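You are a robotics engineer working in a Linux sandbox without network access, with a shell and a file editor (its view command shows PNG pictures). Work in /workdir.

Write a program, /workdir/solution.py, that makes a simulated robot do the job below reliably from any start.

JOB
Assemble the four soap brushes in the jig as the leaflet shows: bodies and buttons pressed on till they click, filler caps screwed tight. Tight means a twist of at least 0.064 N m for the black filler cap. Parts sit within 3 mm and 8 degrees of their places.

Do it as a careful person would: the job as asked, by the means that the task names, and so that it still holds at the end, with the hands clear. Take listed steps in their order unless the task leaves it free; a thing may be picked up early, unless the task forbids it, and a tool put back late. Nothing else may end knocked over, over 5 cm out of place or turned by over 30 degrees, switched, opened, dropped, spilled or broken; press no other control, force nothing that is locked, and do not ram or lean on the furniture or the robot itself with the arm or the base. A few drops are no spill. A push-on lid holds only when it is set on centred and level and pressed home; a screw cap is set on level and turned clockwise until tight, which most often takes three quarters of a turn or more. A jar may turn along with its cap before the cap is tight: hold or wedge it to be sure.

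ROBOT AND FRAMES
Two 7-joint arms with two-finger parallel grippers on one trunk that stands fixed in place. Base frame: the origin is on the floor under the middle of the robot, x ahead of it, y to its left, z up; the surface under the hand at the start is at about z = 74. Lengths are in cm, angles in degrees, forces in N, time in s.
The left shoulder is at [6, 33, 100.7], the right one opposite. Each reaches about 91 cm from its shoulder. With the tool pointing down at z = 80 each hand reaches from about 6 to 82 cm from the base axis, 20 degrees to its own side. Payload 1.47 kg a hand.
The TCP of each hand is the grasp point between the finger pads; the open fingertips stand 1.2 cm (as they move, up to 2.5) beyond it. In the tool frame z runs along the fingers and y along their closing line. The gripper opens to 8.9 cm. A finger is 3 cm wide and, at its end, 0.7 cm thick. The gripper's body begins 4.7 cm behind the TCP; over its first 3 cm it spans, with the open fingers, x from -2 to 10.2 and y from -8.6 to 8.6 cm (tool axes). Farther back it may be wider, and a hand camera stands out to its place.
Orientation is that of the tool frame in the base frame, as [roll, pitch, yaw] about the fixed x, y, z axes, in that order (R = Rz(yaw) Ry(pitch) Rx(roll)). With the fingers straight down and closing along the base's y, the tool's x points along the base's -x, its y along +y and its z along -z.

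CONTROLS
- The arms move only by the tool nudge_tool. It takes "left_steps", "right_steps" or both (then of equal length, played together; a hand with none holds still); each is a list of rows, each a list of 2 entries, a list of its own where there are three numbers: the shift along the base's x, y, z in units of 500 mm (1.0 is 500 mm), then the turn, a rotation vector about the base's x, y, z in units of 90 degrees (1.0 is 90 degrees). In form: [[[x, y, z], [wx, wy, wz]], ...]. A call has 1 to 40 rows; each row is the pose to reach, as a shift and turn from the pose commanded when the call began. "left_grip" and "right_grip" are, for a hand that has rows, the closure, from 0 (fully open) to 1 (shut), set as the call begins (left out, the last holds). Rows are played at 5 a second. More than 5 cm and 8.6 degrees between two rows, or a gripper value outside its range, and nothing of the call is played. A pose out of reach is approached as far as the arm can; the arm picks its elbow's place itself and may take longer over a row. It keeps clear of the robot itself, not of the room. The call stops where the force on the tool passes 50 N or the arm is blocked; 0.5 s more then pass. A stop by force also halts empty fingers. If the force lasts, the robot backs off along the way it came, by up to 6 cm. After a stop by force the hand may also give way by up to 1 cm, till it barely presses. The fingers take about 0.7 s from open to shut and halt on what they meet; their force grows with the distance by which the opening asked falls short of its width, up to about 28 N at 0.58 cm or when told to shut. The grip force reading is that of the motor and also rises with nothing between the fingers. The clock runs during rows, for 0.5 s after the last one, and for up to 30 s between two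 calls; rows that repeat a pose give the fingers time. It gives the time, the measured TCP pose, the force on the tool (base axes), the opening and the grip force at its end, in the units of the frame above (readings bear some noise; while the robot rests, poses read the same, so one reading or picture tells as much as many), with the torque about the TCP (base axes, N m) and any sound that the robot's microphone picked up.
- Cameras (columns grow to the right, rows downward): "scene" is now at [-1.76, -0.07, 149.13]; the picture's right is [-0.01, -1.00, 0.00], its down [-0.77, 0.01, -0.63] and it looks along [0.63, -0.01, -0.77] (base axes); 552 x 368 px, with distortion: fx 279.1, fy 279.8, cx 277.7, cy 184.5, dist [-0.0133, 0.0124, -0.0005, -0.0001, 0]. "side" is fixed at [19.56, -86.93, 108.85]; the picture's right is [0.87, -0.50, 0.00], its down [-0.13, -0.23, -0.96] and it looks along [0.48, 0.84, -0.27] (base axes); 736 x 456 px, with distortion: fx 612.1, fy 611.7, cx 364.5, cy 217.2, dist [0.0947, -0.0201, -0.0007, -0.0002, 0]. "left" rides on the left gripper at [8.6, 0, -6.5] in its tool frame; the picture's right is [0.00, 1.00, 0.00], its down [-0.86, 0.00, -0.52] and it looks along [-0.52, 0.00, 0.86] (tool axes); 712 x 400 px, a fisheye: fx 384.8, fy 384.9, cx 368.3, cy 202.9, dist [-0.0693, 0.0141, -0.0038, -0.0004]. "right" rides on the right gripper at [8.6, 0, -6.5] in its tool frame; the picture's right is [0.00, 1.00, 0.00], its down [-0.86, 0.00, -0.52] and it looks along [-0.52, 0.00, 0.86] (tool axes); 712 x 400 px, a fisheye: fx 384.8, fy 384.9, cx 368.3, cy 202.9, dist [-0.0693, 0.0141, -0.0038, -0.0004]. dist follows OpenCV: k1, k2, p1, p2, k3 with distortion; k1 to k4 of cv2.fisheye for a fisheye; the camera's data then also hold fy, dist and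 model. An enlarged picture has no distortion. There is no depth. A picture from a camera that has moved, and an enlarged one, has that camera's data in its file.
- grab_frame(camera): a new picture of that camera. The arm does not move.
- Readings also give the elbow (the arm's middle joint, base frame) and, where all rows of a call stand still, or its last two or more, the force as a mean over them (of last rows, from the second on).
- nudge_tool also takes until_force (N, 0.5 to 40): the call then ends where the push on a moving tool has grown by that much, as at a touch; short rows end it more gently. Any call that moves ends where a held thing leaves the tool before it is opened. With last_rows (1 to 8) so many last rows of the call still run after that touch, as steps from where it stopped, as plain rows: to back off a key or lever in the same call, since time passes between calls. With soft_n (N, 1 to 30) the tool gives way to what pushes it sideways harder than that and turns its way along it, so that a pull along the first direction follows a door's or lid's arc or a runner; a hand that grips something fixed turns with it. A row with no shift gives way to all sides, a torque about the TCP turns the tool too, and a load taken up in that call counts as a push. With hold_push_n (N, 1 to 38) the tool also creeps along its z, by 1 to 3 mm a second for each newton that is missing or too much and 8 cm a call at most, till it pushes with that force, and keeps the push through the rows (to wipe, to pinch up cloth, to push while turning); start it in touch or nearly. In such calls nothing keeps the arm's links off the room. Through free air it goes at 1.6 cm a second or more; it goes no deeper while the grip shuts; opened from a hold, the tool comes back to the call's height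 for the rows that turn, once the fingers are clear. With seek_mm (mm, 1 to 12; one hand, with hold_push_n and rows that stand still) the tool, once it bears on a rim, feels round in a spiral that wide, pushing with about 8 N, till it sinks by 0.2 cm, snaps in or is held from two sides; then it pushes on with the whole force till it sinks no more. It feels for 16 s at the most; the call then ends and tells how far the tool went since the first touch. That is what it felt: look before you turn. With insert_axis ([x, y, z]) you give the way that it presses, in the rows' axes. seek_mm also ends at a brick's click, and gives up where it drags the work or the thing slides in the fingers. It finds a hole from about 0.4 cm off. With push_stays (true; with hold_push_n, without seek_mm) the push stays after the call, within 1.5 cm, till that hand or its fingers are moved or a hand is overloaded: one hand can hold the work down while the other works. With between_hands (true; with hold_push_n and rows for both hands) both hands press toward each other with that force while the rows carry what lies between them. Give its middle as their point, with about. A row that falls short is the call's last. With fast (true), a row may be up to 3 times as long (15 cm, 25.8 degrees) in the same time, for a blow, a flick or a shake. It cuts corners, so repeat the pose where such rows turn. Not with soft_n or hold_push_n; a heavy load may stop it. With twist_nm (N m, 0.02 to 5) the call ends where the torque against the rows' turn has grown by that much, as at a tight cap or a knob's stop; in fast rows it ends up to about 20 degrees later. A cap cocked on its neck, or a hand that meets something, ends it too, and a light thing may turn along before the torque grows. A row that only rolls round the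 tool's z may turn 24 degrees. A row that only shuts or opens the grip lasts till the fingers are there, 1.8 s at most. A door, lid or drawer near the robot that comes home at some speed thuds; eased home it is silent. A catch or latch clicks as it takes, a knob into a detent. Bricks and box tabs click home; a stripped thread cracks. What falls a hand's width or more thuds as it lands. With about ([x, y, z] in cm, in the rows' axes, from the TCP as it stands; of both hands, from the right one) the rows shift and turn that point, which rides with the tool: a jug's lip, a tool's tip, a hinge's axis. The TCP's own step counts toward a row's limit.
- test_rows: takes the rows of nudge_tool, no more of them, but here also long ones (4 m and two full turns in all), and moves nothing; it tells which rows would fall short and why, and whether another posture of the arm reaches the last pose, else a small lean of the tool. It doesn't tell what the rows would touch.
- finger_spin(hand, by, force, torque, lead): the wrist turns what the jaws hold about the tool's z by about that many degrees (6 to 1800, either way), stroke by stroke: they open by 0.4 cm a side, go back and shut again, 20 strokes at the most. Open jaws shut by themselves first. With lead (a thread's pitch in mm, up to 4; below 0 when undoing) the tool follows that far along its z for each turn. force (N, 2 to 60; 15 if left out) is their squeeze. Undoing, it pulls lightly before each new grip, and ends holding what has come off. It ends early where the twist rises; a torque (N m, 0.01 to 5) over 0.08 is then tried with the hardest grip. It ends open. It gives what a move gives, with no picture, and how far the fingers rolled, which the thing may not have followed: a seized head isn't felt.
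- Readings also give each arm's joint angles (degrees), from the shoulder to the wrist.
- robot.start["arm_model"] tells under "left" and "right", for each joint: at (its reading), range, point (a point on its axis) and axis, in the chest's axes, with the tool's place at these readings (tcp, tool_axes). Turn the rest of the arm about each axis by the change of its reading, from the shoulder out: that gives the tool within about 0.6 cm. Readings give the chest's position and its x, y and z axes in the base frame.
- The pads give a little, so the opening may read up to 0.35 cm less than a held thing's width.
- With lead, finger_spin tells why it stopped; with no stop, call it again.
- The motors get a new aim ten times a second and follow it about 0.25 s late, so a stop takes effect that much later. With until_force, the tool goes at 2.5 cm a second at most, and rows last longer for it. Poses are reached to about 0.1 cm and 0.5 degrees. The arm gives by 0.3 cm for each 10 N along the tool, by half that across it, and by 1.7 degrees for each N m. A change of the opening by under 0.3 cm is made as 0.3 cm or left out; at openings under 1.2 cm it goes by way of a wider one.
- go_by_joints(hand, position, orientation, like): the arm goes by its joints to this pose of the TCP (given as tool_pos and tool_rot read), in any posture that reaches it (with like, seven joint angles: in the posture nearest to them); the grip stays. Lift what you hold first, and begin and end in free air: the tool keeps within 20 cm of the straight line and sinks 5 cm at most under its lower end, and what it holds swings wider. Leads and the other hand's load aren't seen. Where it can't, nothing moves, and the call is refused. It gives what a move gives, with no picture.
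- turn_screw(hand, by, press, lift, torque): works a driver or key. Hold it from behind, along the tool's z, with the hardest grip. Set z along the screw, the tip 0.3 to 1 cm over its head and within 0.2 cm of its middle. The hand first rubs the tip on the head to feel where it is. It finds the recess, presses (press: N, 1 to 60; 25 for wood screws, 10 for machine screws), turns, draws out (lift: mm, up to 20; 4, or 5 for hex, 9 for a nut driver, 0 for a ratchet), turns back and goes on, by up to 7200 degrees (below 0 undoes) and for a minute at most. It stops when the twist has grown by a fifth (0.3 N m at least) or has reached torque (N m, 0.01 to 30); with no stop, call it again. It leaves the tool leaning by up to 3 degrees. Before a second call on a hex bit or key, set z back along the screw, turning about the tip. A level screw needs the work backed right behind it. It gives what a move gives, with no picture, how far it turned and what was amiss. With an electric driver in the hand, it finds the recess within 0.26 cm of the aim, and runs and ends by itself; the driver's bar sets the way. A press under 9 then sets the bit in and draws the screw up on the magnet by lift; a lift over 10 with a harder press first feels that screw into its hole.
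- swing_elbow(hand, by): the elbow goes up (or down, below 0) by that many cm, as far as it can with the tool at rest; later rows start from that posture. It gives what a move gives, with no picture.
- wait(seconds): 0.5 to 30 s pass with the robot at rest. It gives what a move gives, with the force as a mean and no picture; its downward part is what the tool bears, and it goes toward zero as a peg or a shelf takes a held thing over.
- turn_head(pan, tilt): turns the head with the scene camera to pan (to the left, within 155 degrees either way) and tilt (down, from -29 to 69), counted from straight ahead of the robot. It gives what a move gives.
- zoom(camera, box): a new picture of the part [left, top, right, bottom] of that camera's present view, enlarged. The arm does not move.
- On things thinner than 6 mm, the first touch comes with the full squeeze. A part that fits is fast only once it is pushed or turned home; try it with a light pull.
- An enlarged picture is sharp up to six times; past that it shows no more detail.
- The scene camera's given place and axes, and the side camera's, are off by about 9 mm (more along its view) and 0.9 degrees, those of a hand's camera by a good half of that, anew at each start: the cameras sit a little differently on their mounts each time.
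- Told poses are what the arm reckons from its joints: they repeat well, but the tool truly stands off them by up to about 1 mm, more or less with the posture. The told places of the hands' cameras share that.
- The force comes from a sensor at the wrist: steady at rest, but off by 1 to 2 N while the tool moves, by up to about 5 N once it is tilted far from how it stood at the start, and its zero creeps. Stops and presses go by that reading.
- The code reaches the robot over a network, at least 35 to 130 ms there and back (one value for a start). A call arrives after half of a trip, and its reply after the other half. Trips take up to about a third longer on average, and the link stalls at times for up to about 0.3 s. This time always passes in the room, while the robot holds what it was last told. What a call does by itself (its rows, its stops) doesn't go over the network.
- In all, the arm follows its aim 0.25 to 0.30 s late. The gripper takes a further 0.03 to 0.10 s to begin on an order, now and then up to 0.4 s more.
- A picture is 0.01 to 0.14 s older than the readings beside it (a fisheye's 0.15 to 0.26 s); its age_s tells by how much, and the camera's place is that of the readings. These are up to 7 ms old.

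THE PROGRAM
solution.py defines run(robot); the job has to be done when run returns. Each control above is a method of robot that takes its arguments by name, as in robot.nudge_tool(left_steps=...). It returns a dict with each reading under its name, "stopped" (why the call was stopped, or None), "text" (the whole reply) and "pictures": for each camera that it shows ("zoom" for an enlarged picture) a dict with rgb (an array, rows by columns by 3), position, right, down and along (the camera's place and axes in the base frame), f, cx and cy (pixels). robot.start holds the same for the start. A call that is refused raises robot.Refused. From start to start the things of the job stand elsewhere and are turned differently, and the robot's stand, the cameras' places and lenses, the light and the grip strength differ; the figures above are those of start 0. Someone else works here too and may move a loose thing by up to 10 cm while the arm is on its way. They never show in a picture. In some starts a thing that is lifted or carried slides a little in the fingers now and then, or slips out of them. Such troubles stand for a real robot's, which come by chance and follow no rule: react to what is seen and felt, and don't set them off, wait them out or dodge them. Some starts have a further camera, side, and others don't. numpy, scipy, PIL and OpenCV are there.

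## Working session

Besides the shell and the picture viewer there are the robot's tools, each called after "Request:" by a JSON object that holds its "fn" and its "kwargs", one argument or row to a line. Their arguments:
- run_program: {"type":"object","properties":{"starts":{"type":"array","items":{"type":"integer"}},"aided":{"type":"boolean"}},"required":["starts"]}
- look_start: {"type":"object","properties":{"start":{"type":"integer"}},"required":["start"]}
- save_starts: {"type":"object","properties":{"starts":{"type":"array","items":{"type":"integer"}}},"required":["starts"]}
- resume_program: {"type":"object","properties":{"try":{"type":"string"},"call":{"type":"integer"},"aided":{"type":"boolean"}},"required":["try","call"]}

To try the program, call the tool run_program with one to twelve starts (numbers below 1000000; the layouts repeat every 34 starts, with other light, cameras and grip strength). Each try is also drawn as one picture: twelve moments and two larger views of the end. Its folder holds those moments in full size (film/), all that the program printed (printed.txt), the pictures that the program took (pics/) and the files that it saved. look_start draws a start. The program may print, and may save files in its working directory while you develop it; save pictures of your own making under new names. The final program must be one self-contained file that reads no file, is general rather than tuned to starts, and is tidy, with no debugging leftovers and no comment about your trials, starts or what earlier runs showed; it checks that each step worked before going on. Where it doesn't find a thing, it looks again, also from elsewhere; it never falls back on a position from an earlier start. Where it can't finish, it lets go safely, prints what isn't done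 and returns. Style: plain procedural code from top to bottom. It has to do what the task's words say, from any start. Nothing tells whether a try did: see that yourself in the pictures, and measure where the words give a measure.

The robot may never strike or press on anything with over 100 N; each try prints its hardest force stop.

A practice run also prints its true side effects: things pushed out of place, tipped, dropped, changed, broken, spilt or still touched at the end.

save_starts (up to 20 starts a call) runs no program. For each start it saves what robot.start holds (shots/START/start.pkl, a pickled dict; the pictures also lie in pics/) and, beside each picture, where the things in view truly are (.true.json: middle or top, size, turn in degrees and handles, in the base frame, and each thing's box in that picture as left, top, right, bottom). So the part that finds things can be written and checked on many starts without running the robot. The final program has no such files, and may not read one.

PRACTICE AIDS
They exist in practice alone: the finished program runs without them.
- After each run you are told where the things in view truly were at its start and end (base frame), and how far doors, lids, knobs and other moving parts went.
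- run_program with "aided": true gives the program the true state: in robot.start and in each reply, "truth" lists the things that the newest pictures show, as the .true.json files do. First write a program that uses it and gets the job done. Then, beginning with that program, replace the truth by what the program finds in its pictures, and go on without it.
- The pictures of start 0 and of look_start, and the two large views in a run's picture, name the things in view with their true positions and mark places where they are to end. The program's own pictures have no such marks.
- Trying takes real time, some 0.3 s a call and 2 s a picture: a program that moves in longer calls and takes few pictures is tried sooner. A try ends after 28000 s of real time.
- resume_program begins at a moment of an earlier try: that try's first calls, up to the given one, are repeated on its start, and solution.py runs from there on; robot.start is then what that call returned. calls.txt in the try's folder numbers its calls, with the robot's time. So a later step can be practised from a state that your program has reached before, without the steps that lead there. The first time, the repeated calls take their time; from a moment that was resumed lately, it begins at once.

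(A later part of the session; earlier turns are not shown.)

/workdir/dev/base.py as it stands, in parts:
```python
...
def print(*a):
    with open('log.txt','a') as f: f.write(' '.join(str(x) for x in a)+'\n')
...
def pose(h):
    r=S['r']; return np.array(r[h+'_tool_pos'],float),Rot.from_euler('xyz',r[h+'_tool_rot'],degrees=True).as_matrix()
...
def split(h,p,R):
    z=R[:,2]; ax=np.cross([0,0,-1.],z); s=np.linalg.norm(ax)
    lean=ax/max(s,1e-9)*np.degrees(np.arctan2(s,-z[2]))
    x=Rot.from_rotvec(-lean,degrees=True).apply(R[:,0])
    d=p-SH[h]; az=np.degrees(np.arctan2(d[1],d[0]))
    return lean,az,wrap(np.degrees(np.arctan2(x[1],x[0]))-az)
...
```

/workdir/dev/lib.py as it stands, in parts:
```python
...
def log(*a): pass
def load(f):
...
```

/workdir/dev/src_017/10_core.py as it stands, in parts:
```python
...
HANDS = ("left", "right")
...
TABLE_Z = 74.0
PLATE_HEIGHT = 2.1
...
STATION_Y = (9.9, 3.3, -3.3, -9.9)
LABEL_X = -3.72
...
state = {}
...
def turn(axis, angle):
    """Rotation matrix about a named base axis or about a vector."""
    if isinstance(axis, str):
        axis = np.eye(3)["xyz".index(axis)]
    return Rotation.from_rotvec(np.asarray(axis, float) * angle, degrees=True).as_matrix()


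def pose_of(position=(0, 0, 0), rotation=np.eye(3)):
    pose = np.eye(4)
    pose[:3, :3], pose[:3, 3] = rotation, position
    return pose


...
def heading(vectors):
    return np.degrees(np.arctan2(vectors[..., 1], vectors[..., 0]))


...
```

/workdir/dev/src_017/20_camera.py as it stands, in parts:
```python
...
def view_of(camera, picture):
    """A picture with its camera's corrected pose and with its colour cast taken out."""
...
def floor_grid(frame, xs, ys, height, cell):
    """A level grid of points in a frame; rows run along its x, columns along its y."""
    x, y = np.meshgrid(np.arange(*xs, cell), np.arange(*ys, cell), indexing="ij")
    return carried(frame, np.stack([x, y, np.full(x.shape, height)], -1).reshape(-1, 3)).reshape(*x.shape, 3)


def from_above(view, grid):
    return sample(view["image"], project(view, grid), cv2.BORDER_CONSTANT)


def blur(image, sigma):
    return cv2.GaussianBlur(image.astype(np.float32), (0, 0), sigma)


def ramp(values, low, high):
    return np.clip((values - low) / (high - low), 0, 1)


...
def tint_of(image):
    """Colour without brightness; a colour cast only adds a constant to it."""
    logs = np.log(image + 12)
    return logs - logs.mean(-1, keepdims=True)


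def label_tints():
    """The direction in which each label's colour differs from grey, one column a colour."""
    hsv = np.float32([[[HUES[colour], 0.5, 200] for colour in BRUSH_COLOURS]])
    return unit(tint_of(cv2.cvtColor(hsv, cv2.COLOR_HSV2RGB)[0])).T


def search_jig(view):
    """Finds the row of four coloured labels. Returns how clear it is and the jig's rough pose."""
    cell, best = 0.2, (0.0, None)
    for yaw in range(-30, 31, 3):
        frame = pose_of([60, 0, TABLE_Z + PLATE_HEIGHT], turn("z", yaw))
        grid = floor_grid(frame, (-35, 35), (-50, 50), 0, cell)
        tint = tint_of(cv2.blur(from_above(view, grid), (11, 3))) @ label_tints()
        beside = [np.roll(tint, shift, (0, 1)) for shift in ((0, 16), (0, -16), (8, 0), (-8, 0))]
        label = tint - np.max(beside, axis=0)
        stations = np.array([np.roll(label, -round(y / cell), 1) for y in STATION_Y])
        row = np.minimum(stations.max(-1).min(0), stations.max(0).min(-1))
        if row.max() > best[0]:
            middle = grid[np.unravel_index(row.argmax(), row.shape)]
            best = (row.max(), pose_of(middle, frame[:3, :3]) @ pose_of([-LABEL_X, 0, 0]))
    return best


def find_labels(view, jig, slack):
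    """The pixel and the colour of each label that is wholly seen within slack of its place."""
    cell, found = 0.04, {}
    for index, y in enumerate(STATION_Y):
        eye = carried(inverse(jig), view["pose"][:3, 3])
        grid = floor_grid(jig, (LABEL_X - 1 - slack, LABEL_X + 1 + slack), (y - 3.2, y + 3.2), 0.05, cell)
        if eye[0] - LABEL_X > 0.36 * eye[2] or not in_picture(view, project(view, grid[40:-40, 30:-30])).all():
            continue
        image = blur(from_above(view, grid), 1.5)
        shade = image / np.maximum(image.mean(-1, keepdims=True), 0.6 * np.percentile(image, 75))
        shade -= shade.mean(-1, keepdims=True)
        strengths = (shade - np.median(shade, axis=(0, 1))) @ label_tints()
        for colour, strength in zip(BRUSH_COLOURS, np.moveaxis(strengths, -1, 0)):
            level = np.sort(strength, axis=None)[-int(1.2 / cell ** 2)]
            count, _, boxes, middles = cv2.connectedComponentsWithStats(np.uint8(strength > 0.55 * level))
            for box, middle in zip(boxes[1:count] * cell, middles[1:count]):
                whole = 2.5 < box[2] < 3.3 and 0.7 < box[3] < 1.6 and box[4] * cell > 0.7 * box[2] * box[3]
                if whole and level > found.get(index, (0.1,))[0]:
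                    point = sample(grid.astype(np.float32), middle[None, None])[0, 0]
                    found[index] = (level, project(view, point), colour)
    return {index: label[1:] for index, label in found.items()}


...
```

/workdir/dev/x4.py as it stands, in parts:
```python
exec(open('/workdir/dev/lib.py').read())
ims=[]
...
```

```bash
cd /workdir; for s in 0 2 3 7 9 12 15 21 8 20 18; do echo -n "$s: "; grep -c SHORT runs/017_start$s/log.txt; done; grep -B3 -A2 SHORT runs/017_start0/log.txt | cut -c1-200 | head -60; cat runs/017_start16/log.txt | grep -v mount | cut -c1-220
```

```text
0: 39
2: 39
3: 42
7: 45
9: 43
12: 48
15: 37
21: 28
8: 30
20: 28
18: 28
 433.1 #259      push [60.78  9.51 81.38] [-0.6 -0.5  3.1] room 0.38 False
 433.9 #260      push [60.86  9.54 81.4 ] [-1.7 -1.2  5.7] room 0.40 False
 434.7 #261      push [60.86  9.55 81.39] [-1.9 -1.4  8.8] room 0.39 False
 435.4 #262       SHORT [0.24 0.14 0.99] [ 0.12 -0.28 -0.08] [35.7 51.3  4.9 67.5 -8.8 57.  42.8]
 439.8 #265       SHORT [-0.23 -0.14 -0.98] [0.1  0.   0.01] [35.6 48.9  5.1 68.  -8.5 58.9 42.5]
 439.8 #266       mount right [ 0.   -0.02  0.01] [68.54  9.43 90.9 ]
 439.8 #266 seated? [60.94  9.51 78.33] tilt 1.0 dir 33 yaw 0.4 off [ 0.    0.01 -0.02] share 0.83 | err [-0.09  0.06 -0.05] true tilt 1 yaw 0.0
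--
 446.0 #272      push [61.86  9.53 82.82] [0.  0.4 7. ] room 0.59 False
 446.7 #273      push [61.86  9.53 82.81] [-0.7   0.21 10.9 ] room 0.58 False
 446.7 #274       HEARD heard: snap
 448.0 #274       SHORT [0.11 0.2  1.01] [ 0.12 -0.31  0.08] [ 32.   58.5  11.2  51.9 -10.3  70.1  11.3]
 448.0 #274 pressed right 22 [-1.2   0.31 11.6 ] height -0.05 True | body [66.5, 9.4, 79.6] tilt 0 yaw 0.0
 450.8 #276       SHORT [-0.09 -0.13 -0.98] [-0.46  0.2   0.1 ] [ 32.3  58.   11.1  48.8 -10.   74.4  11. ]
 450.8 #276 RESULT body 0 True
 450.8 #276 CHECKPOINT body1 call 276 real 787 pics 79
--
 478.3 #297      push [61.    2.82 81.4 ] [-1.7  0.7  7.9] room 0.35 False
 479.1 #298      push [61.02  2.83 81.4 ] [-2.   0.9 10.4] room 0.35 False
 479.8 #299      push [61.02  2.82 81.39] [-2.1  1.4 14.1] room 0.34 False
 480.6 #300       SHORT [ 0.27 -0.09  1.25] [-0.16 -0.76  0.  ] [25.3 39.2  4.6 87.6 -4.2 52.  31.5]
 485.1 #303       SHORT [-0.26  0.1  -1.18] [-0.   0.5 -0. ] [25.  37.1  4.9 87.3 -3.8 54.8 31.2]
 485.1 #304       mount left [-0.09  0.03  0.08] [69.28  2.98 89.98]
 485.1 #304 seated? [60.97  2.73 78.34] tilt 1.0 dir 28 yaw -0.0 off [ 0.01 -0.05  0.02] share 0.84 | err [-0.16 -0.06 -0.04] true tilt 1 yaw 0.0
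--
 492.4 #310      push [61.76  2.61 82.77] [-2.3  0.6  8.9] room 0.52 False
 493.2 #311      push [61.75  2.63 82.77] [-1.2 -0.8 10.5] room 0.52 False
 494.0 #312      push [61.76  2.63 82.76] [-2.9  0.3 15.1] room 0.51 False
 494.8 #313       SHORT [ 0.1  -0.38  1.3 ] [-0.35 -0.18 -0.28] [20.8 40.7 10.4 82.9 -7.8 56.8  2.7]
 494.8 #313 pressed left 22 [-4.   0.5 17.8] height 0.01 False | body [66.6, 2.9, 79.7] tilt 0 yaw 0.0
 494.8 #313      push [61.77  2.63 82.76] [-4.   0.5 17.8] room 0.51 False
--
 496.3 #316       HEARD heard: snap
 497.1 #316      push [61.72  2.6  82.61] [-6.4  1.3 26.2] room 0.36 True
 497.1 #316 pressed left 32 [-6.4  1.3 26.2] height -0.14 True | body [66.5, 2.9, 79.6] tilt 0 yaw 0.0
 499.8 #318       SHORT [-0.11  0.4  -1.35] [0.63 0.1  0.2 ] [20.9 39.1 10.1 82.2 -7.9 59.8  3. ]
 499.8 #318 RESULT body 1 True
 499.8 #318 CHECKPOINT body2 call 318 real 910 pics 82
--
 522.4 #336      push [61.09 -3.79 81.48] [-1.3  1.6  6.2] room 0.35 False
 523.2 #337      push [61.1  -3.78 81.47] [-1.8  1.4  9.4] room 0.34 False
 524.0 #338      push [61.1  -3.78 81.45] [-1.7  1.8 11.7] room 0.32 False
 524.7 #339       SHORT [ 0.24 -0.14  1.16] [-0.39 -0.6  -0.03] [29.2 47.   6.7 74.  -5.7 58.6 36.5]
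 529.3 #342       SHORT [-0.22  0.13 -1.13] [0.6 0.7 0. ] [29.2 45.6  6.8 72.8 -5.5 62.1 36.3]
 529.3 #343       mount left [-0.07  0.04  0.1 ] [69.5  -3.65 89.94]
 529.3 #343 seated? [61.02 -3.86 78.36] tilt 0.9 dir 6 yaw -0.1 off [ 0.   -0.07  0.05] share 0.85 | err [-0.11 -0.16 -0.03] true tilt 1 yaw 0.0
--
 536.8 #350      push [61.83 -3.8  82.78] [-1.4  1.  10.9] room 0.53 False
 537.5 #351      push [61.84 -3.77 82.75] [-2.2  0.8 13.1] room 0.50 False
 537.5 #352       HEARD heard: snap
 538.3 #352       SHORT [ 0.03 -0.14  1.19] [-0.55 -0.16 -0.25] [25.5 48.4 12.1 70.1 -9.8 62.1  8. ]
 538.3 #352 pressed left 22 [-4.5  1.9 16.3] height -0.08 True | body [66.5, -3.7, 79.6] tilt 0 yaw 0.0
 541.0 #354       SHORT [-0.04  0.21 -1.21] [0.14 0.04 0.2 ] [25.9 47.3 11.9 68.4 -9.6 65.4  8.3]
 541.0 #354 RESULT body 2 True
 541.0 #354 CHECKPOINT body3 call 354 real 1004 pics 85
--
 563.6 #372      push [ 60.8  -10.44  81.43] [-1.   1.   5.7] room 0.32 False
 564.4 #373      push [ 60.8  -10.44  81.42] [-0.8  0.8  8.8] room 0.31 False
 565.1 #374      push [ 60.81 -10.43  81.41] [-2.1  1.8 11.5] room 0.30 False
 565.9 #375       SHORT [ 0.15 -0.16  1.2 ] [-0.19 -0.45 -0.12] [ 35.6  52.8   6.3  64.9 -10.1  58.2  43.9]
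   7.4 #3       swing left [ 33.98  47.85 103.02] [-30.8 -39.5  -0.5 142.9   5.1  68.3 -32.9]
  14.6 #6       swing right [ 34.01 -47.83 102.98] [-31.5 -39.7  -0.1 143.2   5.8  68.  -33.4]
  17.8 #9       swing left [60.04 24.65 93.94] [  8.2  16.1   0.6 101.1  -0.2  63.    8.8]
  36.3 #21 cal left 0.18 [3, 3, 3, 3, 2, 3] [ 60.99 -12.05  76.05] 0.11
  42.1 #23       swing left [ 34.02  47.89 102.97] [-30.9 -39.7  -0.4 143.1   5.3  67.9 -32.9]
  44.0 #24       swing right [ 59.99 -24.65  93.94] [  7.8  15.8   1.  101.6  -0.3  62.5   9.1]
  61.9 #36 cal right 0.13 [4, 3, 4, 4, 2, 3] [60.96 -5.4  76.09] 0.23
  67.2 #38       swing right [ 33.94 -47.85 103.  ] [-31.3 -39.6  -0.2 143.1   5.5  68.2 -33.2]
  67.2 #39 END real 89 pics 15
```

```bash
cd /workdir; grep -i -h "reach" runs/018_start3/log.txt | cut -c1-500 | head -8; tail -40 runs/018_start3/solution.py | cut -c1-200
```

```text
    return r
_run = run
def run(robot):
    robot = Spy(robot)
    try:
        if RESUME:
            s, Spy.calls = pickle.load(open(RESUME, 'rb')); state.update(s); state['robot'] = robot; state.setdefault('turned', [0.0] * 4)
            state['ground'] = height_map([carried(state['bench'], block) for block in (MAT, PLATE)])
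            state['lowest ground'] = cv2.erode(state['ground'], np.ones((9, 9)))
            name = RESUME.split('c_')[-1][:-4]
            if 'experiment' in globals(): return experiment()
            for kind in KINDS[KINDS.index(name[:-1]):]:
                if kind != name[:-1]: survey()
                for station in range(int(name[-1]) if kind == name[:-1] else 0, 4):
                    if not fit_part(kind, station): print('failed', kind, station); return
            park()
        else:
            _run(robot)
    except SystemExit:
        pass
    except Exception:
        log(traceback.format_exc()); print(traceback.format_exc()[-600:])
    log('END real %.0f' % (time.time() - T0), 'pics', Spy.pics)

def run(robot):
    robot = Spy(robot)
    cameras = HANDS + ("scene",)
    state.update(robot=robot, reply=robot.start, clicked=False, busy=None)
    state["aim"] = {hand: tool_pose(hand) for hand in HANDS}
    state["trust"] = {hand: 2 for hand in HANDS}
    for hand in HANDS:
        move(hand, PARKED[hand]); swing_to(hand, PARKED[hand])
    hand = 'right'
    for x, y, yaw, tilt in ((36, -36, 0, 0), (32, -36, 0, 0), (28, -33, 0, 0), (24, -33, 0, 0), (20, -33, 0, 0), (28, -14, 40, 0), (24, -14, 45, 0), (20, -14, 45, 0), (20, -5, 60, 0), (28, -45, -30, 0
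        swing_to(hand, READY[hand])
        goal = pose_of([x, y, 81], tool_rotation(yaw, tilt))
        r = move(hand, shifted(goal, 6 * UP), goal, settle=2)
        log('TEST', x, y, yaw, tilt, 'stretch %.1f' % stretch(hand, goal), r, tool_pose(hand)[:3, 3] - goal[:3, 3], reading(hand, 'joint angles'), reading(hand, 'elbow'))
        move(hand, shifted(state['aim'][hand], 8 * UP)); move(hand, READY[hand])
RESUME = None; STOP_AT = ''; DUMP_ALL = 0
```

```bash
cd /workdir; ls runs/017_start16/pics; cat runs/017_start16/printed.txt; ls shots/16 shots/16/pics; cat dev/truth.py dev/mont.py; python - <<'E'
import pickle
print(pickle.load(open('/workdir/dev/jigs.pkl','rb')).__class__)
E
```

```text
000_left.json
000_left.png
000_right.json
000_right.png
000_scene.json
000_scene.png
000_side.json
000_side.png
009_scene.json
009_scene.png
010_zoom.json
010_zoom.png
014_left.json
014_left.png
016_left.json
016_left.png
019_left.json
019_left.png
021_left.json
021_left.png
024_left.json
024_left.png
026_left.json
026_left.png
033_right.json
033_right.png
035_right.json
035_right.png
038_right.json
038_right.png
040_right.json
040_right.png
043_right.json
043_right.png
045_right.json
045_right.png
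049_zoom.json
049_zoom.png
Nothing is done: the jig and its labels were not found.
shots/16:
pics
start.pkl

shots/16/pics:
000_left.json
000_left.png
000_left.true.json
000_right.json
000_right.png
000_right.true.json
000_scene.json
000_scene.png
000_scene.true.json
000_side.json
000_side.png
000_side.true.json
import json,numpy as np
def things(s):
    T={}
    for c in ['scene','left','right','side']:
        try: d=json.load(open(f'/workdir/shots/{s}/pics/000_{c}.true.json'))
        except: continue
        for t in d['things']: T[(t['name'],tuple(t['centre']))]=t
    return [T[k] for k in sorted(T)]
import sys,cv2,numpy as np,os
def mont(files,out,cols=3,w=520,gain=1.0):
    ims=[]
    for f in files:
        im=cv2.imread(f) if isinstance(f,str) else f
        if im is None: continue
        im=np.clip(im.astype(float)*gain,0,255).astype(np.uint8)
        im=cv2.resize(im,(w,int(round(w*im.shape[0]/im.shape[1]))),interpolation=cv2.INTER_AREA)
        if isinstance(f,str): cv2.putText(im,os.path.basename(f)[:-4],(4,16),0,0.55,(0,255,255),1)
        ims.append(im)
    rows=[]
    for i in range(0,len(ims),cols):
        r=ims[i:i+cols]; h=max(a.shape[0] for a in r)
        r=[np.pad(a,((0,h-a.shape[0]),(0,0),(0,0))) for a in r]+[np.zeros((h,w,3),np.uint8)]*(cols-len(r))
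        rows.append(np.hstack(r))
    cv2.imwrite(out,np.vstack(rows))
if __name__=='__main__':
    d,out,cols,w=sys.argv[1:5]
    mont([os.path.join(d,n if n.endswith('.png') else n+'.png') for n in sys.argv[5:]],'/workdir/v/'+out+'.png',int(cols),int(w),float(os.environ.get('GAIN',1)))
<class 'dict'>
```

```bash
cd /workdir; cat runs/018_start3/log.txt | cut -c1-260 | tail -22; grep -rh -i "out of reach" runs/*/log.txt runs/*/printed.txt | cut -c1-400 | head -5; python dev/mont.py runs/017_start16/pics a 2 720 010_zoom 014_left 033_right 049_zoom
```

```text
  59.0 #24       SHORT [0.12 0.07 2.94] [ 0.1 -0.1  0.1] [  48.  -115.7  -59.1  181.2  -58.7  115.    49. ]
  59.0 #24 TEST 20 -33 0 0 stretch 8.1 fell short [0.12 0.07 2.94] [  48.  -115.7  -59.1  181.2  -58.7  115.    49. ] [ -9.09 -56.51  90.41]
  67.1 #27       swing right [ 59.99 -24.77  93.98] [  8.7  15.7  -0.1 101.6   0.1  62.6   8.7]
  70.9 #28 TEST 28 -14 40 0 stretch 22.0 None [-0.02  0.03  0.  ] [ 26.9 -17.6  15.8 164.1   8.6  33.2  -5.2] [  1.7  -33.59 130.21]
  76.4 #31       swing right [ 60.01 -24.72  93.98] [  8.1  15.8   0.8 101.5  -0.4  62.7   8.8]
  80.4 #32 TEST 24 -14 45 0 stretch 19.2 None [-0.06 -0.05  0.06] [ 31.7 -25.3  17.9 169.6  13.7  35.3  -8. ] [ -1.71 -35.81 129.31]
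  86.1 #35       swing right [ 60.05 -24.75  94.04] [  7.6  16.1   1.2 100.9  -0.4  63.3   9.1]
  90.2 #36 TEST 20 -14 45 0 stretch 16.8 None [-0.06 -0.05 -0.03] [ 37.8 -33.   21.3 174.3  18.9  38.1  -4.2] [ -4.49 -38.8  127.9 ]
  96.0 #39       swing right [ 60.05 -24.78  93.95] [  7.5  15.7   1.3 101.7  -0.5  62.4   8.7]
 100.4 #40 TEST 20 -5 60 0 stretch 24.2 None [-0.09  0.02  0.01] [ 36.8 -14.   28.9 159.7  12.3  33.4  -5.3] [  2.4  -32.5  130.19]
 106.3 #43       swing right [ 60.01 -24.71  94.01] [  7.2  16.1   1.7 101.   -0.6  63.3   9.3]
 110.3 #44 TEST 28 -45 -30 0 stretch 18.2 None [-0.06 -0.03 -0.02] [-14.9 -28.4 -17.8 172.  -14.2  35.6  10.8] [ -3.59 -32.1  128.81]
 115.8 #47       swing right [ 60.05 -24.77  93.96] [  7.7  15.8   1.1 101.5  -0.5  62.6   9. ]
 120.2 #48 TEST 28 -33 90 0 stretch 15.2 None [-0.06  0.06  0.06] [  8.  -37.1 -11.2 177.2 -10.8  40.1 -82.6] [ -7.31 -35.91 127.21]
 126.0 #51       swing right [ 59.97 -24.76  94.01] [  7.1  15.8   1.7 101.4  -0.3  62.8   9. ]
 130.2 #52 TEST 28 -33 -90 0 stretch 15.2 None [ 0.01 -0.01 -0.05] [ -2.5 -35.9   3.5 177.    3.5  39.3  87.6] [ -6.9  -32.1  127.49]
 135.9 #55       swing right [ 59.97 -24.76  93.98] [  9.   15.8  -0.3 101.4   0.   62.8   8.8]
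 139.5 #56 TEST 30 -33 0 -25 stretch 28.2 None [ 0.05  0.02 -0.02] [  4.   -6.7  -4.  152.2  -0.6  59.5   0.4] [  7.81 -33.2  130.4 ]
 144.7 #59       swing right [ 60.06 -24.77  93.97] [  8.1  15.9   0.6 101.4   0.   62.7   8.6]
 147.9 #60 TEST 45 -33 0 45 stretch 17.9 None [-0.06  0.06  0.02] [-25.   15.4  26.7 172.3   6.7 -51.8  -8.4] [ 18.19 -36.12 127.68]
 153.0 #63       swing right [ 60.04 -24.73  94.06] [  8.8  15.9  -0.1 101.2   0.1  63.    8.8]
 157.6 #64 TEST 40 -33 0 45 stretch 13.5 None [-0.01 -0.04 -0.06] [  57.1  -36.7  -80.   168.2 -150.7   26.3  114.1] [  1.18 -49.91 124.72]
t=4.4 left p=[59.56, -0.02, 90.91] r=[-179.8, -20.0, 179.8] F=[0.3, 0.0, 0.2] T=[-0.02, 0.03, 0.01] w=8.88 ff=0.1 j=[27.3, 64.6, 1.7, 25.2, 8.3, 107.7, -150.6] stop=None ['left hand out of reach, approached as far as the arm can: row 4 (row 4: the arm is stretched; short by 1.8 cm and 6.0 degrees)']
t=10.5 left p=[56.49, 4.48, 92.56] r=[179.9, 0.0, 115.6] F=[0.3, -0.3, 0.0] T=[0.02, 0.04, 0.01] w=8.88 ff=0.0 j=[-19.6, 87.7, 112.5, 87.7, -88.6, 112.6, -175.5] stop=None ['left hand out of reach, approached as far as the arm can: row 3 (row 3: joint 7 at its end (1 is at the shoulder); short by 1.0 cm and 10.0 degrees)']
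t=11.3 left p=[56.48, 4.51, 92.61] r=[179.8, -0.1, 115.8] F=[0.0, -0.3, -0.3] T=[0.03, 0.0, 0.01] w=8.88 ff=0.0 j=[-19.6, 87.5, 112.5, 87.7, -88.5, 112.6, -175.3] stop=None ['left hand out of reach, approached as far as the arm can: row 1 (row 1: joint 7 at its end (1 is at the shoulder); short by 0.7 cm and 7.0 degrees)']
t=12.1 left p=[56.47, 4.51, 92.6] r=[179.8, -0.1, 115.8] F=[-0.3, -0.3, -0.2] T=[0.03, -0.05, 0.01] w=8.88 ff=0.1 j=[-19.6, 87.5, 112.5, 87.7, -88.5, 112.6, -175.3] stop=None ['left hand out of reach, approached as far as the arm can: row 1 (row 1: joint 7 at its end (1 is at the shoulder); short by 1.2 cm and 7.0 degrees)']
t=13.3 left p=[61.41, 2.69, 91.52] r=[-179.4, -6.1, 127.0] F=[0.5, 0.3, 0.1] T=[-0.04, 0.07, 0.01] w=8.88 ff=0.0 j=[-5.2, 80.3, 103.5, 61.1, -86.6, 112.6, -175.2] stop=None ['left hand out of reach, approached as far as the arm can: row 2 (row 2: joint 7 at its end (1 is at the shoulder); short by 1.1 cm and 2.0 degrees)']
```

View /workdir/v/a.png

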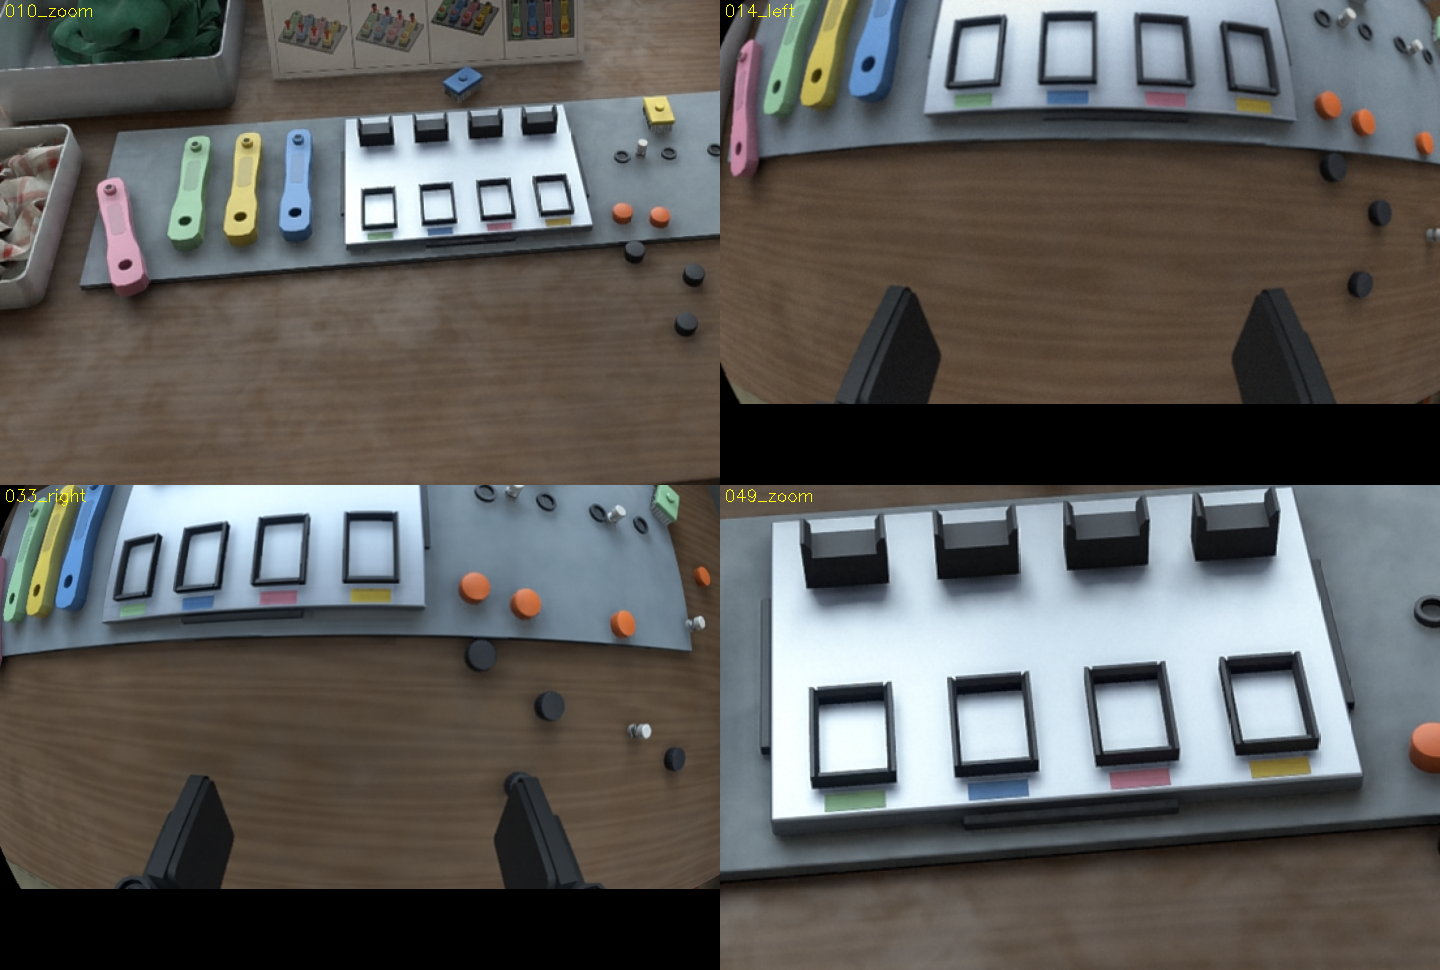

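```bash
cd /workdir; cat runs/017_start16/pics/010_zoom.json | head -50 | tr -d '\n '; echo; cat runs/017_start16/pics/014_left.json | tr -d '\n '; echo; python - <<'E'
import pickle,json
J=pickle.load(open('/workdir/dev/jigs.pkl','rb')); print({k:(v[:3,3].round(1) if hasattr(v,'shape') else v) for k,v in list(J.items())[:30]})
d=json.load(open('/workdir/shots/16/pics/000_scene.true.json')); print([ (t['name'],t['centre'],t['yaw']) for t in d['things'] if 'jig' in t['name'] or 'plate' in t['name']], sorted(set(t['name'] for t in d['things'])))
E
```

```text
{"position":[-1.63,-1.05,149.39],"right":[-0.1201,-0.9928,-0.0001],"down":[-0.7485,0.0906,-0.657],"along":[0.6522,-0.0788,-0.7539],"f":654.3,"cx":371.9,"cy":148.4,"age_s":0.033}
{"position":[48.49,-3.55,101.65],"right":[0.0013,-1.0,0.0061],"down":[-0.9976,-0.0017,-0.0691],"along":[0.0691,-0.006,-0.9976],"f":384.8,"cx":368.3,"cy":202.9,"fy":384.9,"dist":[-0.0693,0.0141,-0.0038,-0.0004],"model":"fisheye","age_s":0.161}
{0: array([61. , -0.4, 76.1]), 1: array([61. , -5.4, 76.1]), 2: array([61. , -0.4, 76.1]), 3: array([66. , 14.6, 76.1]), 4: array([56. , 14.6, 76.1]), 5: array([61. ,  4.6, 76.1]), 6: array([56.1, -0.4, 76.1]), 7: array([61. ,  9.6, 76.1]), 8: array([51. ,  4.6, 76.1]), 9: array([56. , -0.4, 76.1]), 10: array([56. ,  9.6, 76.1]), 11: array([61. ,  4.6, 76.1]), 12: array([66. , 14.6, 76.1]), 13: array([56. ,  9.6, 76.1]), 14: array([56.1, -0.4, 76.1]), 15: array([61. , -0.4, 76.1]), 16: array([61.1, -5.4, 76.1]), 17: array([56. ,  9.6, 76.1]), 18: array([56. , 14.6, 76.1]), 19: array([66. ,  9.6, 76.1]), 20: array([51.1, -0.4, 76.1]), 21: array([56. , -0.4, 76.1]), 22: array([56. , -5.4, 76.1]), 23: array([61. ,  9.6, 76.1])}
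[] ['black filler cap', 'blue bristle pad', 'blue brush body', 'green bristle pad', 'green brush body', 'orange button', 'pink bristle pad', 'pink brush body', 'pump plunger', 'yellow bristle pad']
```

```bash
cd /workdir; python - <<'E'
import re
p='src/20_camera.py'; s=open(p).read()
old=s[s.index('def search_jig(view):'):s.index('def find_labels')]
new='''def search_jig(view):
    """Finds the row of four coloured labels, each before a dark pocket. Returns how clear it is and the jig's pose."""
    cell, best = 0.2, (0.0, None)
    for yaw in range(-30, 31, 3):
        frame = pose_of([60, 0, TABLE_Z + PLATE_HEIGHT], turn("z", yaw))
        grid = floor_grid(frame, (-35, 35), (-50, 50), 0, cell)
        image = cv2.blur(from_above(view, grid), (11, 3))
        tint, level = tint_of(image) @ label_tints(), np.log(image.mean(-1) + 12)
        beside = [np.roll(tint, shift, (0, 1)) for shift in ((0, 16), (0, -16), (8, 0), (-8, 0))]
        wall = np.min([np.roll(level, -behind, 0) for behind in range(5, 10)], axis=0)
        floor = np.max([np.roll(level, -behind, 0) for behind in range(14, 26, 2)], axis=0)
        label = (tint - np.max(beside, axis=0)) * ramp(floor - wall, 0.3, 0.7)[..., None]
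        stations = np.array([np.roll(label, -round(y / cell), 1) for y in STATION_Y])
        row = np.minimum(stations.max(-1).min(0), stations.max(0).min(-1))
        if row.max() > best[0]:
            middle = grid[np.unravel_index(row.argmax(), row.shape)]
            best = (row.max(), pose_of(middle, frame[:3, :3]) @ pose_of([-LABEL_X, 0, 0]))
    return best


'''
open(p,'w').write(s.replace(old,new))
E
cat > dev/x6.py <<'E'
exec(open('/workdir/dev/lib.py').read())
import json,inspect
J=pickle.load(open('/workdir/dev/jigs.pkl','rb'))
src=open('/workdir/src/20_camera.py').read()
f=src[src.index('def search_jig'):src.index('def find_labels')]
f=f.replace('def search_jig(view)','def probe(view,true)').replace('        if row.max() > best[0]:','''        mid=grid+frame[:3,:3]@[-LABEL_X,0,0]
        wrong[0]=max(wrong[0],np.where(np.linalg.norm(mid[...,:2]-true[:2],axis=-1)>4.2,row,0).max())
        if row.max() > best[0]:''')
exec(f)
state.update(mount_error={c:np.eye(4) for c in ('scene','left','right')},white={c:np.ones(3,np.float32) for c in ('scene','left','right')})
def V(f):
    p=json.load(open(f[:-4]+'.json')); p['rgb']=cv2.imread(f)[...,::-1]
    n=f.split('_')[-1][:-4]
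    return view_of(n if n in HANDS else 'scene',p)
jobs=[]
for r in sorted(glob.glob('/workdir/runs/01[457]_*')):
    s=int(r.split('start')[1]); P=sorted(glob.glob(r+'/pics/*.png'))
    jobs.append((r[-12:],s,[[p for p in P if p.endswith(k+'.png') and '000_' not in p][0] for k in ('zoom','left','right') if [p for p in P if p.endswith(k+'.png') and '000_' not in p]]))
if len(sys.argv)>1: jobs=[('shot%d'%s,s,['/workdir/shots/%d/pics/000_scene.png'%s]) for s in range(24)]
for name,s,fs in jobs:
    out=[]
    for f in fs:
        wrong=[0]; c,j=probe(V(f),J[s][:3,3])
        out.append('%.2f/%.2f %s %3.0f'%(c,wrong[0],None if j is None else (j[:2,3]-J[s][:2,3]).round(1),0 if j is None else heading(j[:3,0])))
    print(name,' | '.join(out),flush=True)
E
(timeout 550 python dev/x6.py > /tmp/x6a.txt &  timeout 550 python dev/x6.py s > /tmp/x6b.txt; wait); cat /tmp/x6a.txt /tmp/x6b.txt
```

```text
/014_start10 0.17/0.02 [2.1 0.9]   0 | 0.17/0.02 [-0.1  0.1]   0 | 0.19/0.02 [0.7 0.3]   0
/014_start11 0.14/0.02 [0.9 0.1]   0 | 0.19/0.04 [-0.1 -0.1]   0 | 0.18/0.04 [-0.3 -0.9]   0
s/014_start6 0.16/0.00 [-1.4  0.1]   0 | 0.18/0.00 [-0.2  0.1]   0 | 0.11/0.00 [-0.2 -0.1]   0
s/014_start9 0.16/0.01 [-0.7 -1.3]   0 | 0.19/0.02 [0.3 0.1]   0 | 0.19/0.01 [-0.5 -0.3]   0
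s/015_start0 0.17/0.01 [-0.7  1.1]   0 | 0.18/0.01 [0.7 0.3]   0 | 0.18/0.00 [0.1 0.1]   0
s/015_start1 0.16/0.02 [ 0.9 -0.1]   0 | 0.18/0.02 [-1.3 -0.1]   0 | 0.18/0.01 [-0.1  0.3]   0
/015_start11 0.14/0.02 [0.9 0.1]   0 | 0.19/0.04 [-0.3 -0.1]   0 | 0.17/0.04 [-0.3 -0.9]   0
/015_start17 0.16/0.00 [-2.7 -0.7]   0 | 0.18/0.00 [0.7 1.3]   0 | 0.18/0.00 [-0.3  0.1]   0
/015_start18 0.17/0.00 [0.9 0.1]   0 | 0.18/0.00 [ 0.1 -0.1]   0 | 0.18/0.00 [ 0.3 -0.3]   0
s/015_start2 0.15/0.02 [0.5 0.3]   0 | 0.17/0.01 [-0.1 -0.9]   0 | 0.17/0.00 [-0.3 -0.1]   0
/015_start20 0.16/0.02 [0.4 0.1]   0 | 0.18/0.03 [-0.2 -0.7]   0 | 0.18/0.03 [ 0.4 -0.3]   0
/015_start21 0.17/0.01 [0.1 0.1]   0 | 0.19/0.00 [-0.3 -0.1]   0 | 0.18/0.00 [-0.1 -0.3]   0
s/015_start3 0.15/0.12 [3.9 1.1]   0 | 0.17/0.00 [-0.1 -0.1]   0 | 0.17/0.01 [-0.3  0.1]   0
s/015_start4 0.16/0.00 [-0.1 -0.5]   0 | 0.18/0.00 [ 0.5 -0.7]   0 | 0.18/0.01 [0.9 0.5]   0
s/015_start5 0.17/0.02 [0.1 0.3]   0 | 0.18/0.00 [-0.5  0.1]   0 | 0.19/0.00 [-0.3  0.1]   0
s/015_start8 0.16/0.00 [2.5 0.1]   0 | 0.19/0.01 [-0.1  0.5]   0 | 0.19/0.00 [-0.3  0.7]   0
s/017_start0 0.17/0.01 [-0.7  1.1]   0 | 0.18/0.01 [0.7 0.3]   0 | 0.18/0.00 [0.1 0.1]   0
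/017_start12 0.15/0.01 [3.3 0.5]   0 | 0.19/0.00 [ 0.1 -0.3]   0 | 0.18/0.00 [0.1 0.9]   0
/017_start15 0.16/0.02 [-0.5  0.7]   0 | 0.18/0.01 [-0.1 -0.3]   0 | 0.18/0.02 [-0.1  0.1]   0
/017_start16 0.15/0.03 [-0.2 -1.1]   0 | 0.18/0.00 [0.4 0.5]   0 | 0.19/0.02 [-0.6  0.1]   0
/017_start18 0.17/0.00 [0.9 0.1]   0 | 0.18/0.00 [-0.1  0.1]   0 | 0.18/0.00 [ 0.3 -0.3]   0
s/017_start2 0.15/0.01 [0.5 0.3]   0 | 0.17/0.00 [-0.1 -0.7]   0 | 0.17/0.00 [-0.3  0.1]   0
/017_start20 0.15/0.02 [0.8 0.2]   3 | 0.18/0.04 [-0.2 -0.5]   0 | 0.19/0.04 [ 0.2 -0.1]   0
/017_start21 0.16/0.01 [0.1 0.1]   0 | 0.19/0.01 [-0.3 -0.5]   0 | 0.18/0.00 [-0.1 -0.1]   0
s/017_start3 0.15/0.13 [3.9 0.9]   0 | 0.18/0.00 [-0.1  0.1]   0 | 0.17/0.01 [-0.3 -0.1]   0
s/017_start7 0.15/0.01 [0.1 1.1]   0 | 0.18/0.00 [-0.1 -0.1]   0 | 0.18/0.00 [-0.1 -0.5]   0
s/017_start8 0.17/0.01 [2.5 0.3]   0 | 0.18/0.01 [-0.1  0.5]   0 | 0.19/0.01 [-0.3  0.7]   0
s/017_start9 0.16/0.01 [-0.7 -1.3]   0 | 0.18/0.02 [ 0.3 -0.1]   0 | 0.18/0.02 [-0.5 -0.3]   0
shot0 0.07/0.01 [-0.7  1.1]   0
shot1 0.06/0.01 [1.1 0.1]   0
shot2 0.06/0.01 [0.5 0.3]   0
shot3 0.05/0.05 [3.9 1.3]   0
shot4 0.04/0.00 [-0.3 -0.3]   0
shot5 0.07/0.02 [0.1 0.5]   0
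shot6 0.04/0.00 [-1.4  0.1]   0
shot7 0.04/0.00 [0.1 1.5]   0
shot8 0.10/0.01 [2.7 0.3]   0
shot9 0.07/0.00 [-0.7 -1.1]   0
shot10 0.07/0.00 [2.1 1.1]   0
shot11 0.07/0.01 [0.9 0.1]   0
shot12 0.05/0.01 [3.3 0.7]   0
shot13 0.06/0.00 [-2.1 -1.5]   0
shot14 0.08/0.00 [0.8 0.9]   0
shot15 0.08/0.01 [-0.5  0.9]   0
shot16 0.06/0.01 [-0.7 -0.8]  -3
shot17 0.04/0.00 [-2.9 -0.5]   0
shot18 0.09/0.00 [0.9 0.3]   0
shot19 0.05/0.01 [-2.7  1.3]   0
shot20 0.08/0.01 [0.6 0.1]   0
shot21 0.06/0.01 [0.1 0.3]   0
shot22 0.06/0.01 [ 2.5 -0.3]   0
shot23 0.08/0.00 [1.7 2.5]   0
```

```bash
cd /workdir; grep -h " cal " runs/01[57]_*/log.txt | awk '{print $4,$6,$7,$8,$9,$10,$11}' | sort | uniq -c | sort -rn | head -20; echo; grep -h "peck " runs/017_*/log.txt | awk '{k=$4; h=$8; print k, h}' | sort -k1,1 -k2,2n | awk '{a[$1]=a[$1]" "$2} END {for (k in a) print k":"a[k]}'; sed -n '/CHECKPOINT plunger/,$p' runs/017_start18/log.txt | grep -v -E "mount|dump" | grep -B22 -A12 -m1 "height 1.44" | cut -c1-190
```

```text
     18 right [4, 3, 4, 4, 2, 3]
     15 left [4, 3, 4, 4, 2, 3]
      8 left [4, 4, 4, 4, 2, 3]
      3 right [4, 4, 4, 4, 2, 3]
      3 right [4, 3, 4, 4, 2, 2]
      1 left [3, 3, 3, 3, 2, 3]

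cap: 0.43 0.49 0.50 0.51 0.51 0.51 0.51 0.51 0.52 0.53 0.54 0.54 0.54 0.55 0.56 0.56 0.56 0.56 0.56 0.56 0.56 0.56 0.56 0.56 0.56 0.57 0.57 0.58 0.58 0.58 0.58 0.58 0.59 0.59 0.59 0.60 0.61 0.63 0.66 0.68 0.71
pad: -0.16 -0.15 -0.13 -0.11 -0.10 -0.09 -0.09 -0.09 -0.09 -0.09 -0.08 -0.08 -0.05 -0.05 -0.05 -0.04 -0.04 -0.03 -0.03 -0.03 -0.03 -0.03 -0.02 -0.02 -0.02 -0.02 -0.01 -0.01 -0.01 0.00 0.00 0.00 0.01 0.01 0.02 0.02 0.03 0.04 0.06 0.06 0.06 0.06 0.14 0.26 0.54
body: -0.04 -0.02 -0.02 -0.01 -0.01 -0.00 0.00 0.01 0.01 0.01 0.02 0.02 0.02 0.03 0.03 0.03 0.04 0.04 0.04 0.04 0.04 0.05 0.05 0.05 0.05 0.05 0.05 0.06 0.06 0.06 0.06 0.06 0.06 0.07 0.07 0.07 0.08 0.09 0.09 0.09 0.09 0.11 0.11 0.12
plunger: 0.91 1.02 1.06 1.09 1.09 1.10 1.10 1.12 1.12 1.13 1.15 1.16 1.16 1.17 1.18 1.20 1.20 1.21 1.21 1.22 1.22 1.24 1.24 1.24 1.25 1.25 1.25 1.25 1.25 1.26 1.27 1.28 1.28 1.29 1.29 1.29 1.29 1.30 1.30 1.30 1.31 1.31 1.31 1.34 1.44 1.97 1.98 2.00 2.00 2.00 2.05 2.07 2.26 2.26 2.31 2.32 2.35
button: -0.34 -0.03 -0.03 -0.02 -0.01 0.01 0.03 0.03 0.03 0.04 0.04 0.04 0.05 0.05 0.05 0.05 0.06 0.06 0.06 0.06 0.06 0.06 0.06 0.07 0.07 0.07 0.07 0.07 0.07 0.07 0.08 0.08 0.08 0.08 0.09 0.09 0.10 0.10 0.11 0.11 0.11 0.11 0.14 0.14
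 717.6 #502 shut 1.2 28.1 [-0.2  0.1  0.2]
 718.6 #503 SET DOWN [43.12  2.4  74.01] tilt 5.0 dir 133 yaw -45.1 3.98
 723.1 #504      push [44.46  1.   77.71] [ 0.  0. -0.] room 1.02 False
 723.9 #505      push [44.48  1.01 77.48] [-0.1 -0.   0. ] room 0.79 False
 724.7 #506      push [44.48  1.   77.38] [-0.1 -0.1  0.1] room 0.69 False
 725.5 #507      push [44.49  1.02 77.28] [-0.1 -0.   0. ] room 0.59 False
 726.2 #508      push [44.48  1.01 77.16] [-0.2 -0.1  0. ] room 0.47 False
 727.0 #509      push [44.5   0.99 77.13] [-0.4  0.4  2.7] room 0.44 False
 736.2 #516 locate plunger white left [43.03  2.45 75.24] 3 -> [43.1   2.42 73.91] tilt 0.3 dir -25 yaw 12.8 share 0.87 | err [-0.1  -0.08 -0.09] true tilt 0 yaw 9.0
 744.4 #520 locate plunger white left [43.1   2.42 75.16] 1.70 -> [43.12  2.39 73.92] tilt 0.6 dir -2 yaw -9.7 share 0.87 | err [-0.07 -0.11 -0.08] true tilt 0 yaw 9.0
 744.4 #520 PLAN plunger 3 left cost 0.03 True [43.13  2.39 75.16] tool 0.00 point [0.  0.  1.8] in tool [0.   0.   1.93]
 751.5 #522 hover plunger left [43.1   2.41 73.96] tilt 0.0 dir -60 yaw -1.9 moved [-0.03  0.03 -0.  ] share 0.87 | err [-0.1  -0.09 -0.04] true tilt 0 yaw 9.0
 754.6 #524 down False [-0.01 -0.    0.05] [ 0.1 -0.3  0. ]
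 755.6 #525 shut 1.16 27.5 [ 0.  -0.4  0.2]
 759.2 #528 in hand [52.54  6.59 81.57] tilt 0.9 dir -29 yaw -30.1 moved [-0.02 -0.01  0.01] share 0.69 | err [-0.04 -0.02 -0.03] true tilt 0 yaw 26.0
 759.2 #528 support [55.86  4.48 78.21] tilt 0.0 dir 153 yaw 0.4 moved [-0.12 -0.14 -0.  ] share 0.91 | err [-0.09 -6.78  0.01] true tilt 0 yaw 0.0
 760.9 #529   above | plunger [55.9, 4.5, 81.7] tilt 1 yaw 26.0
 760.9 #529      push [55.86  4.54 84.29] [-0.  0. -0.] room 1.02 False
 761.7 #530      push [55.84  4.49 84.06] [-0.1 -0.1  0.1] room 0.79 False
 762.5 #531      push [55.84  4.53 83.86] [ 0.  -0.1  0.1] room 0.59 False
 763.2 #532      push [55.87  4.5  83.82] [-0.3  0.1  2.6] room 0.55 False
 764.1 #533      push [55.88  4.49 83.81] [-0.8  0.5  3.4] room 0.54 False
 764.1 #533 peck plunger (0, 0) height 1.44 gave way [ 0.06 -0.02]
 766.3 #536 in hand [52.47  6.6  81.55] tilt 0.7 dir -12 yaw -30.1 moved [-0.   -0.   -0.07] share 0.72 | err [-0.01 -0.   -0.05] true tilt 1 yaw 26.0
 766.3 #536 support [54.91  4.55 78.21] tilt 0.0 dir 8 yaw 0.2 moved [-1.07 -0.06  0.  ] share 0.61 | err [-1.04 -6.73  0.01] true tilt 0 yaw 0.0
 768.0 #537   above | plunger [55.0, 4.5, 82.2] tilt 0 yaw 26.0
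 768.0 #537      push [54.9   4.55 84.82] [-0.  0.  0.] room 1.47 False
 768.8 #538      push [54.94  4.52 84.81] [-0.98  1.    3.5 ] room 1.46 False
 769.5 #539      push [54.99  4.5  84.8 ] [-0.37  0.79  3.41] room 1.45 False
 769.5 #539 peck plunger (0, 0) height 2.35 gave way [ 0.15 -0.1 ]
 771.5 #541   above | plunger [55.2, 4.5, 82.2] tilt 1 yaw 26.0
 771.5 #541      push [55.07  4.48 84.79] [0. 0. 0.] room 1.44 False
 772.3 #542      push [55.12  4.43 84.77] [0.33 0.59 2.51] room 1.42 False
 773.1 #543      push [55.15  4.43 84.77] [0.75 0.28 2.31] room 1.42 False
 773.9 #544      push [55.2   4.42 84.76] [0.14 0.06 3.91] room 1.41 False
```

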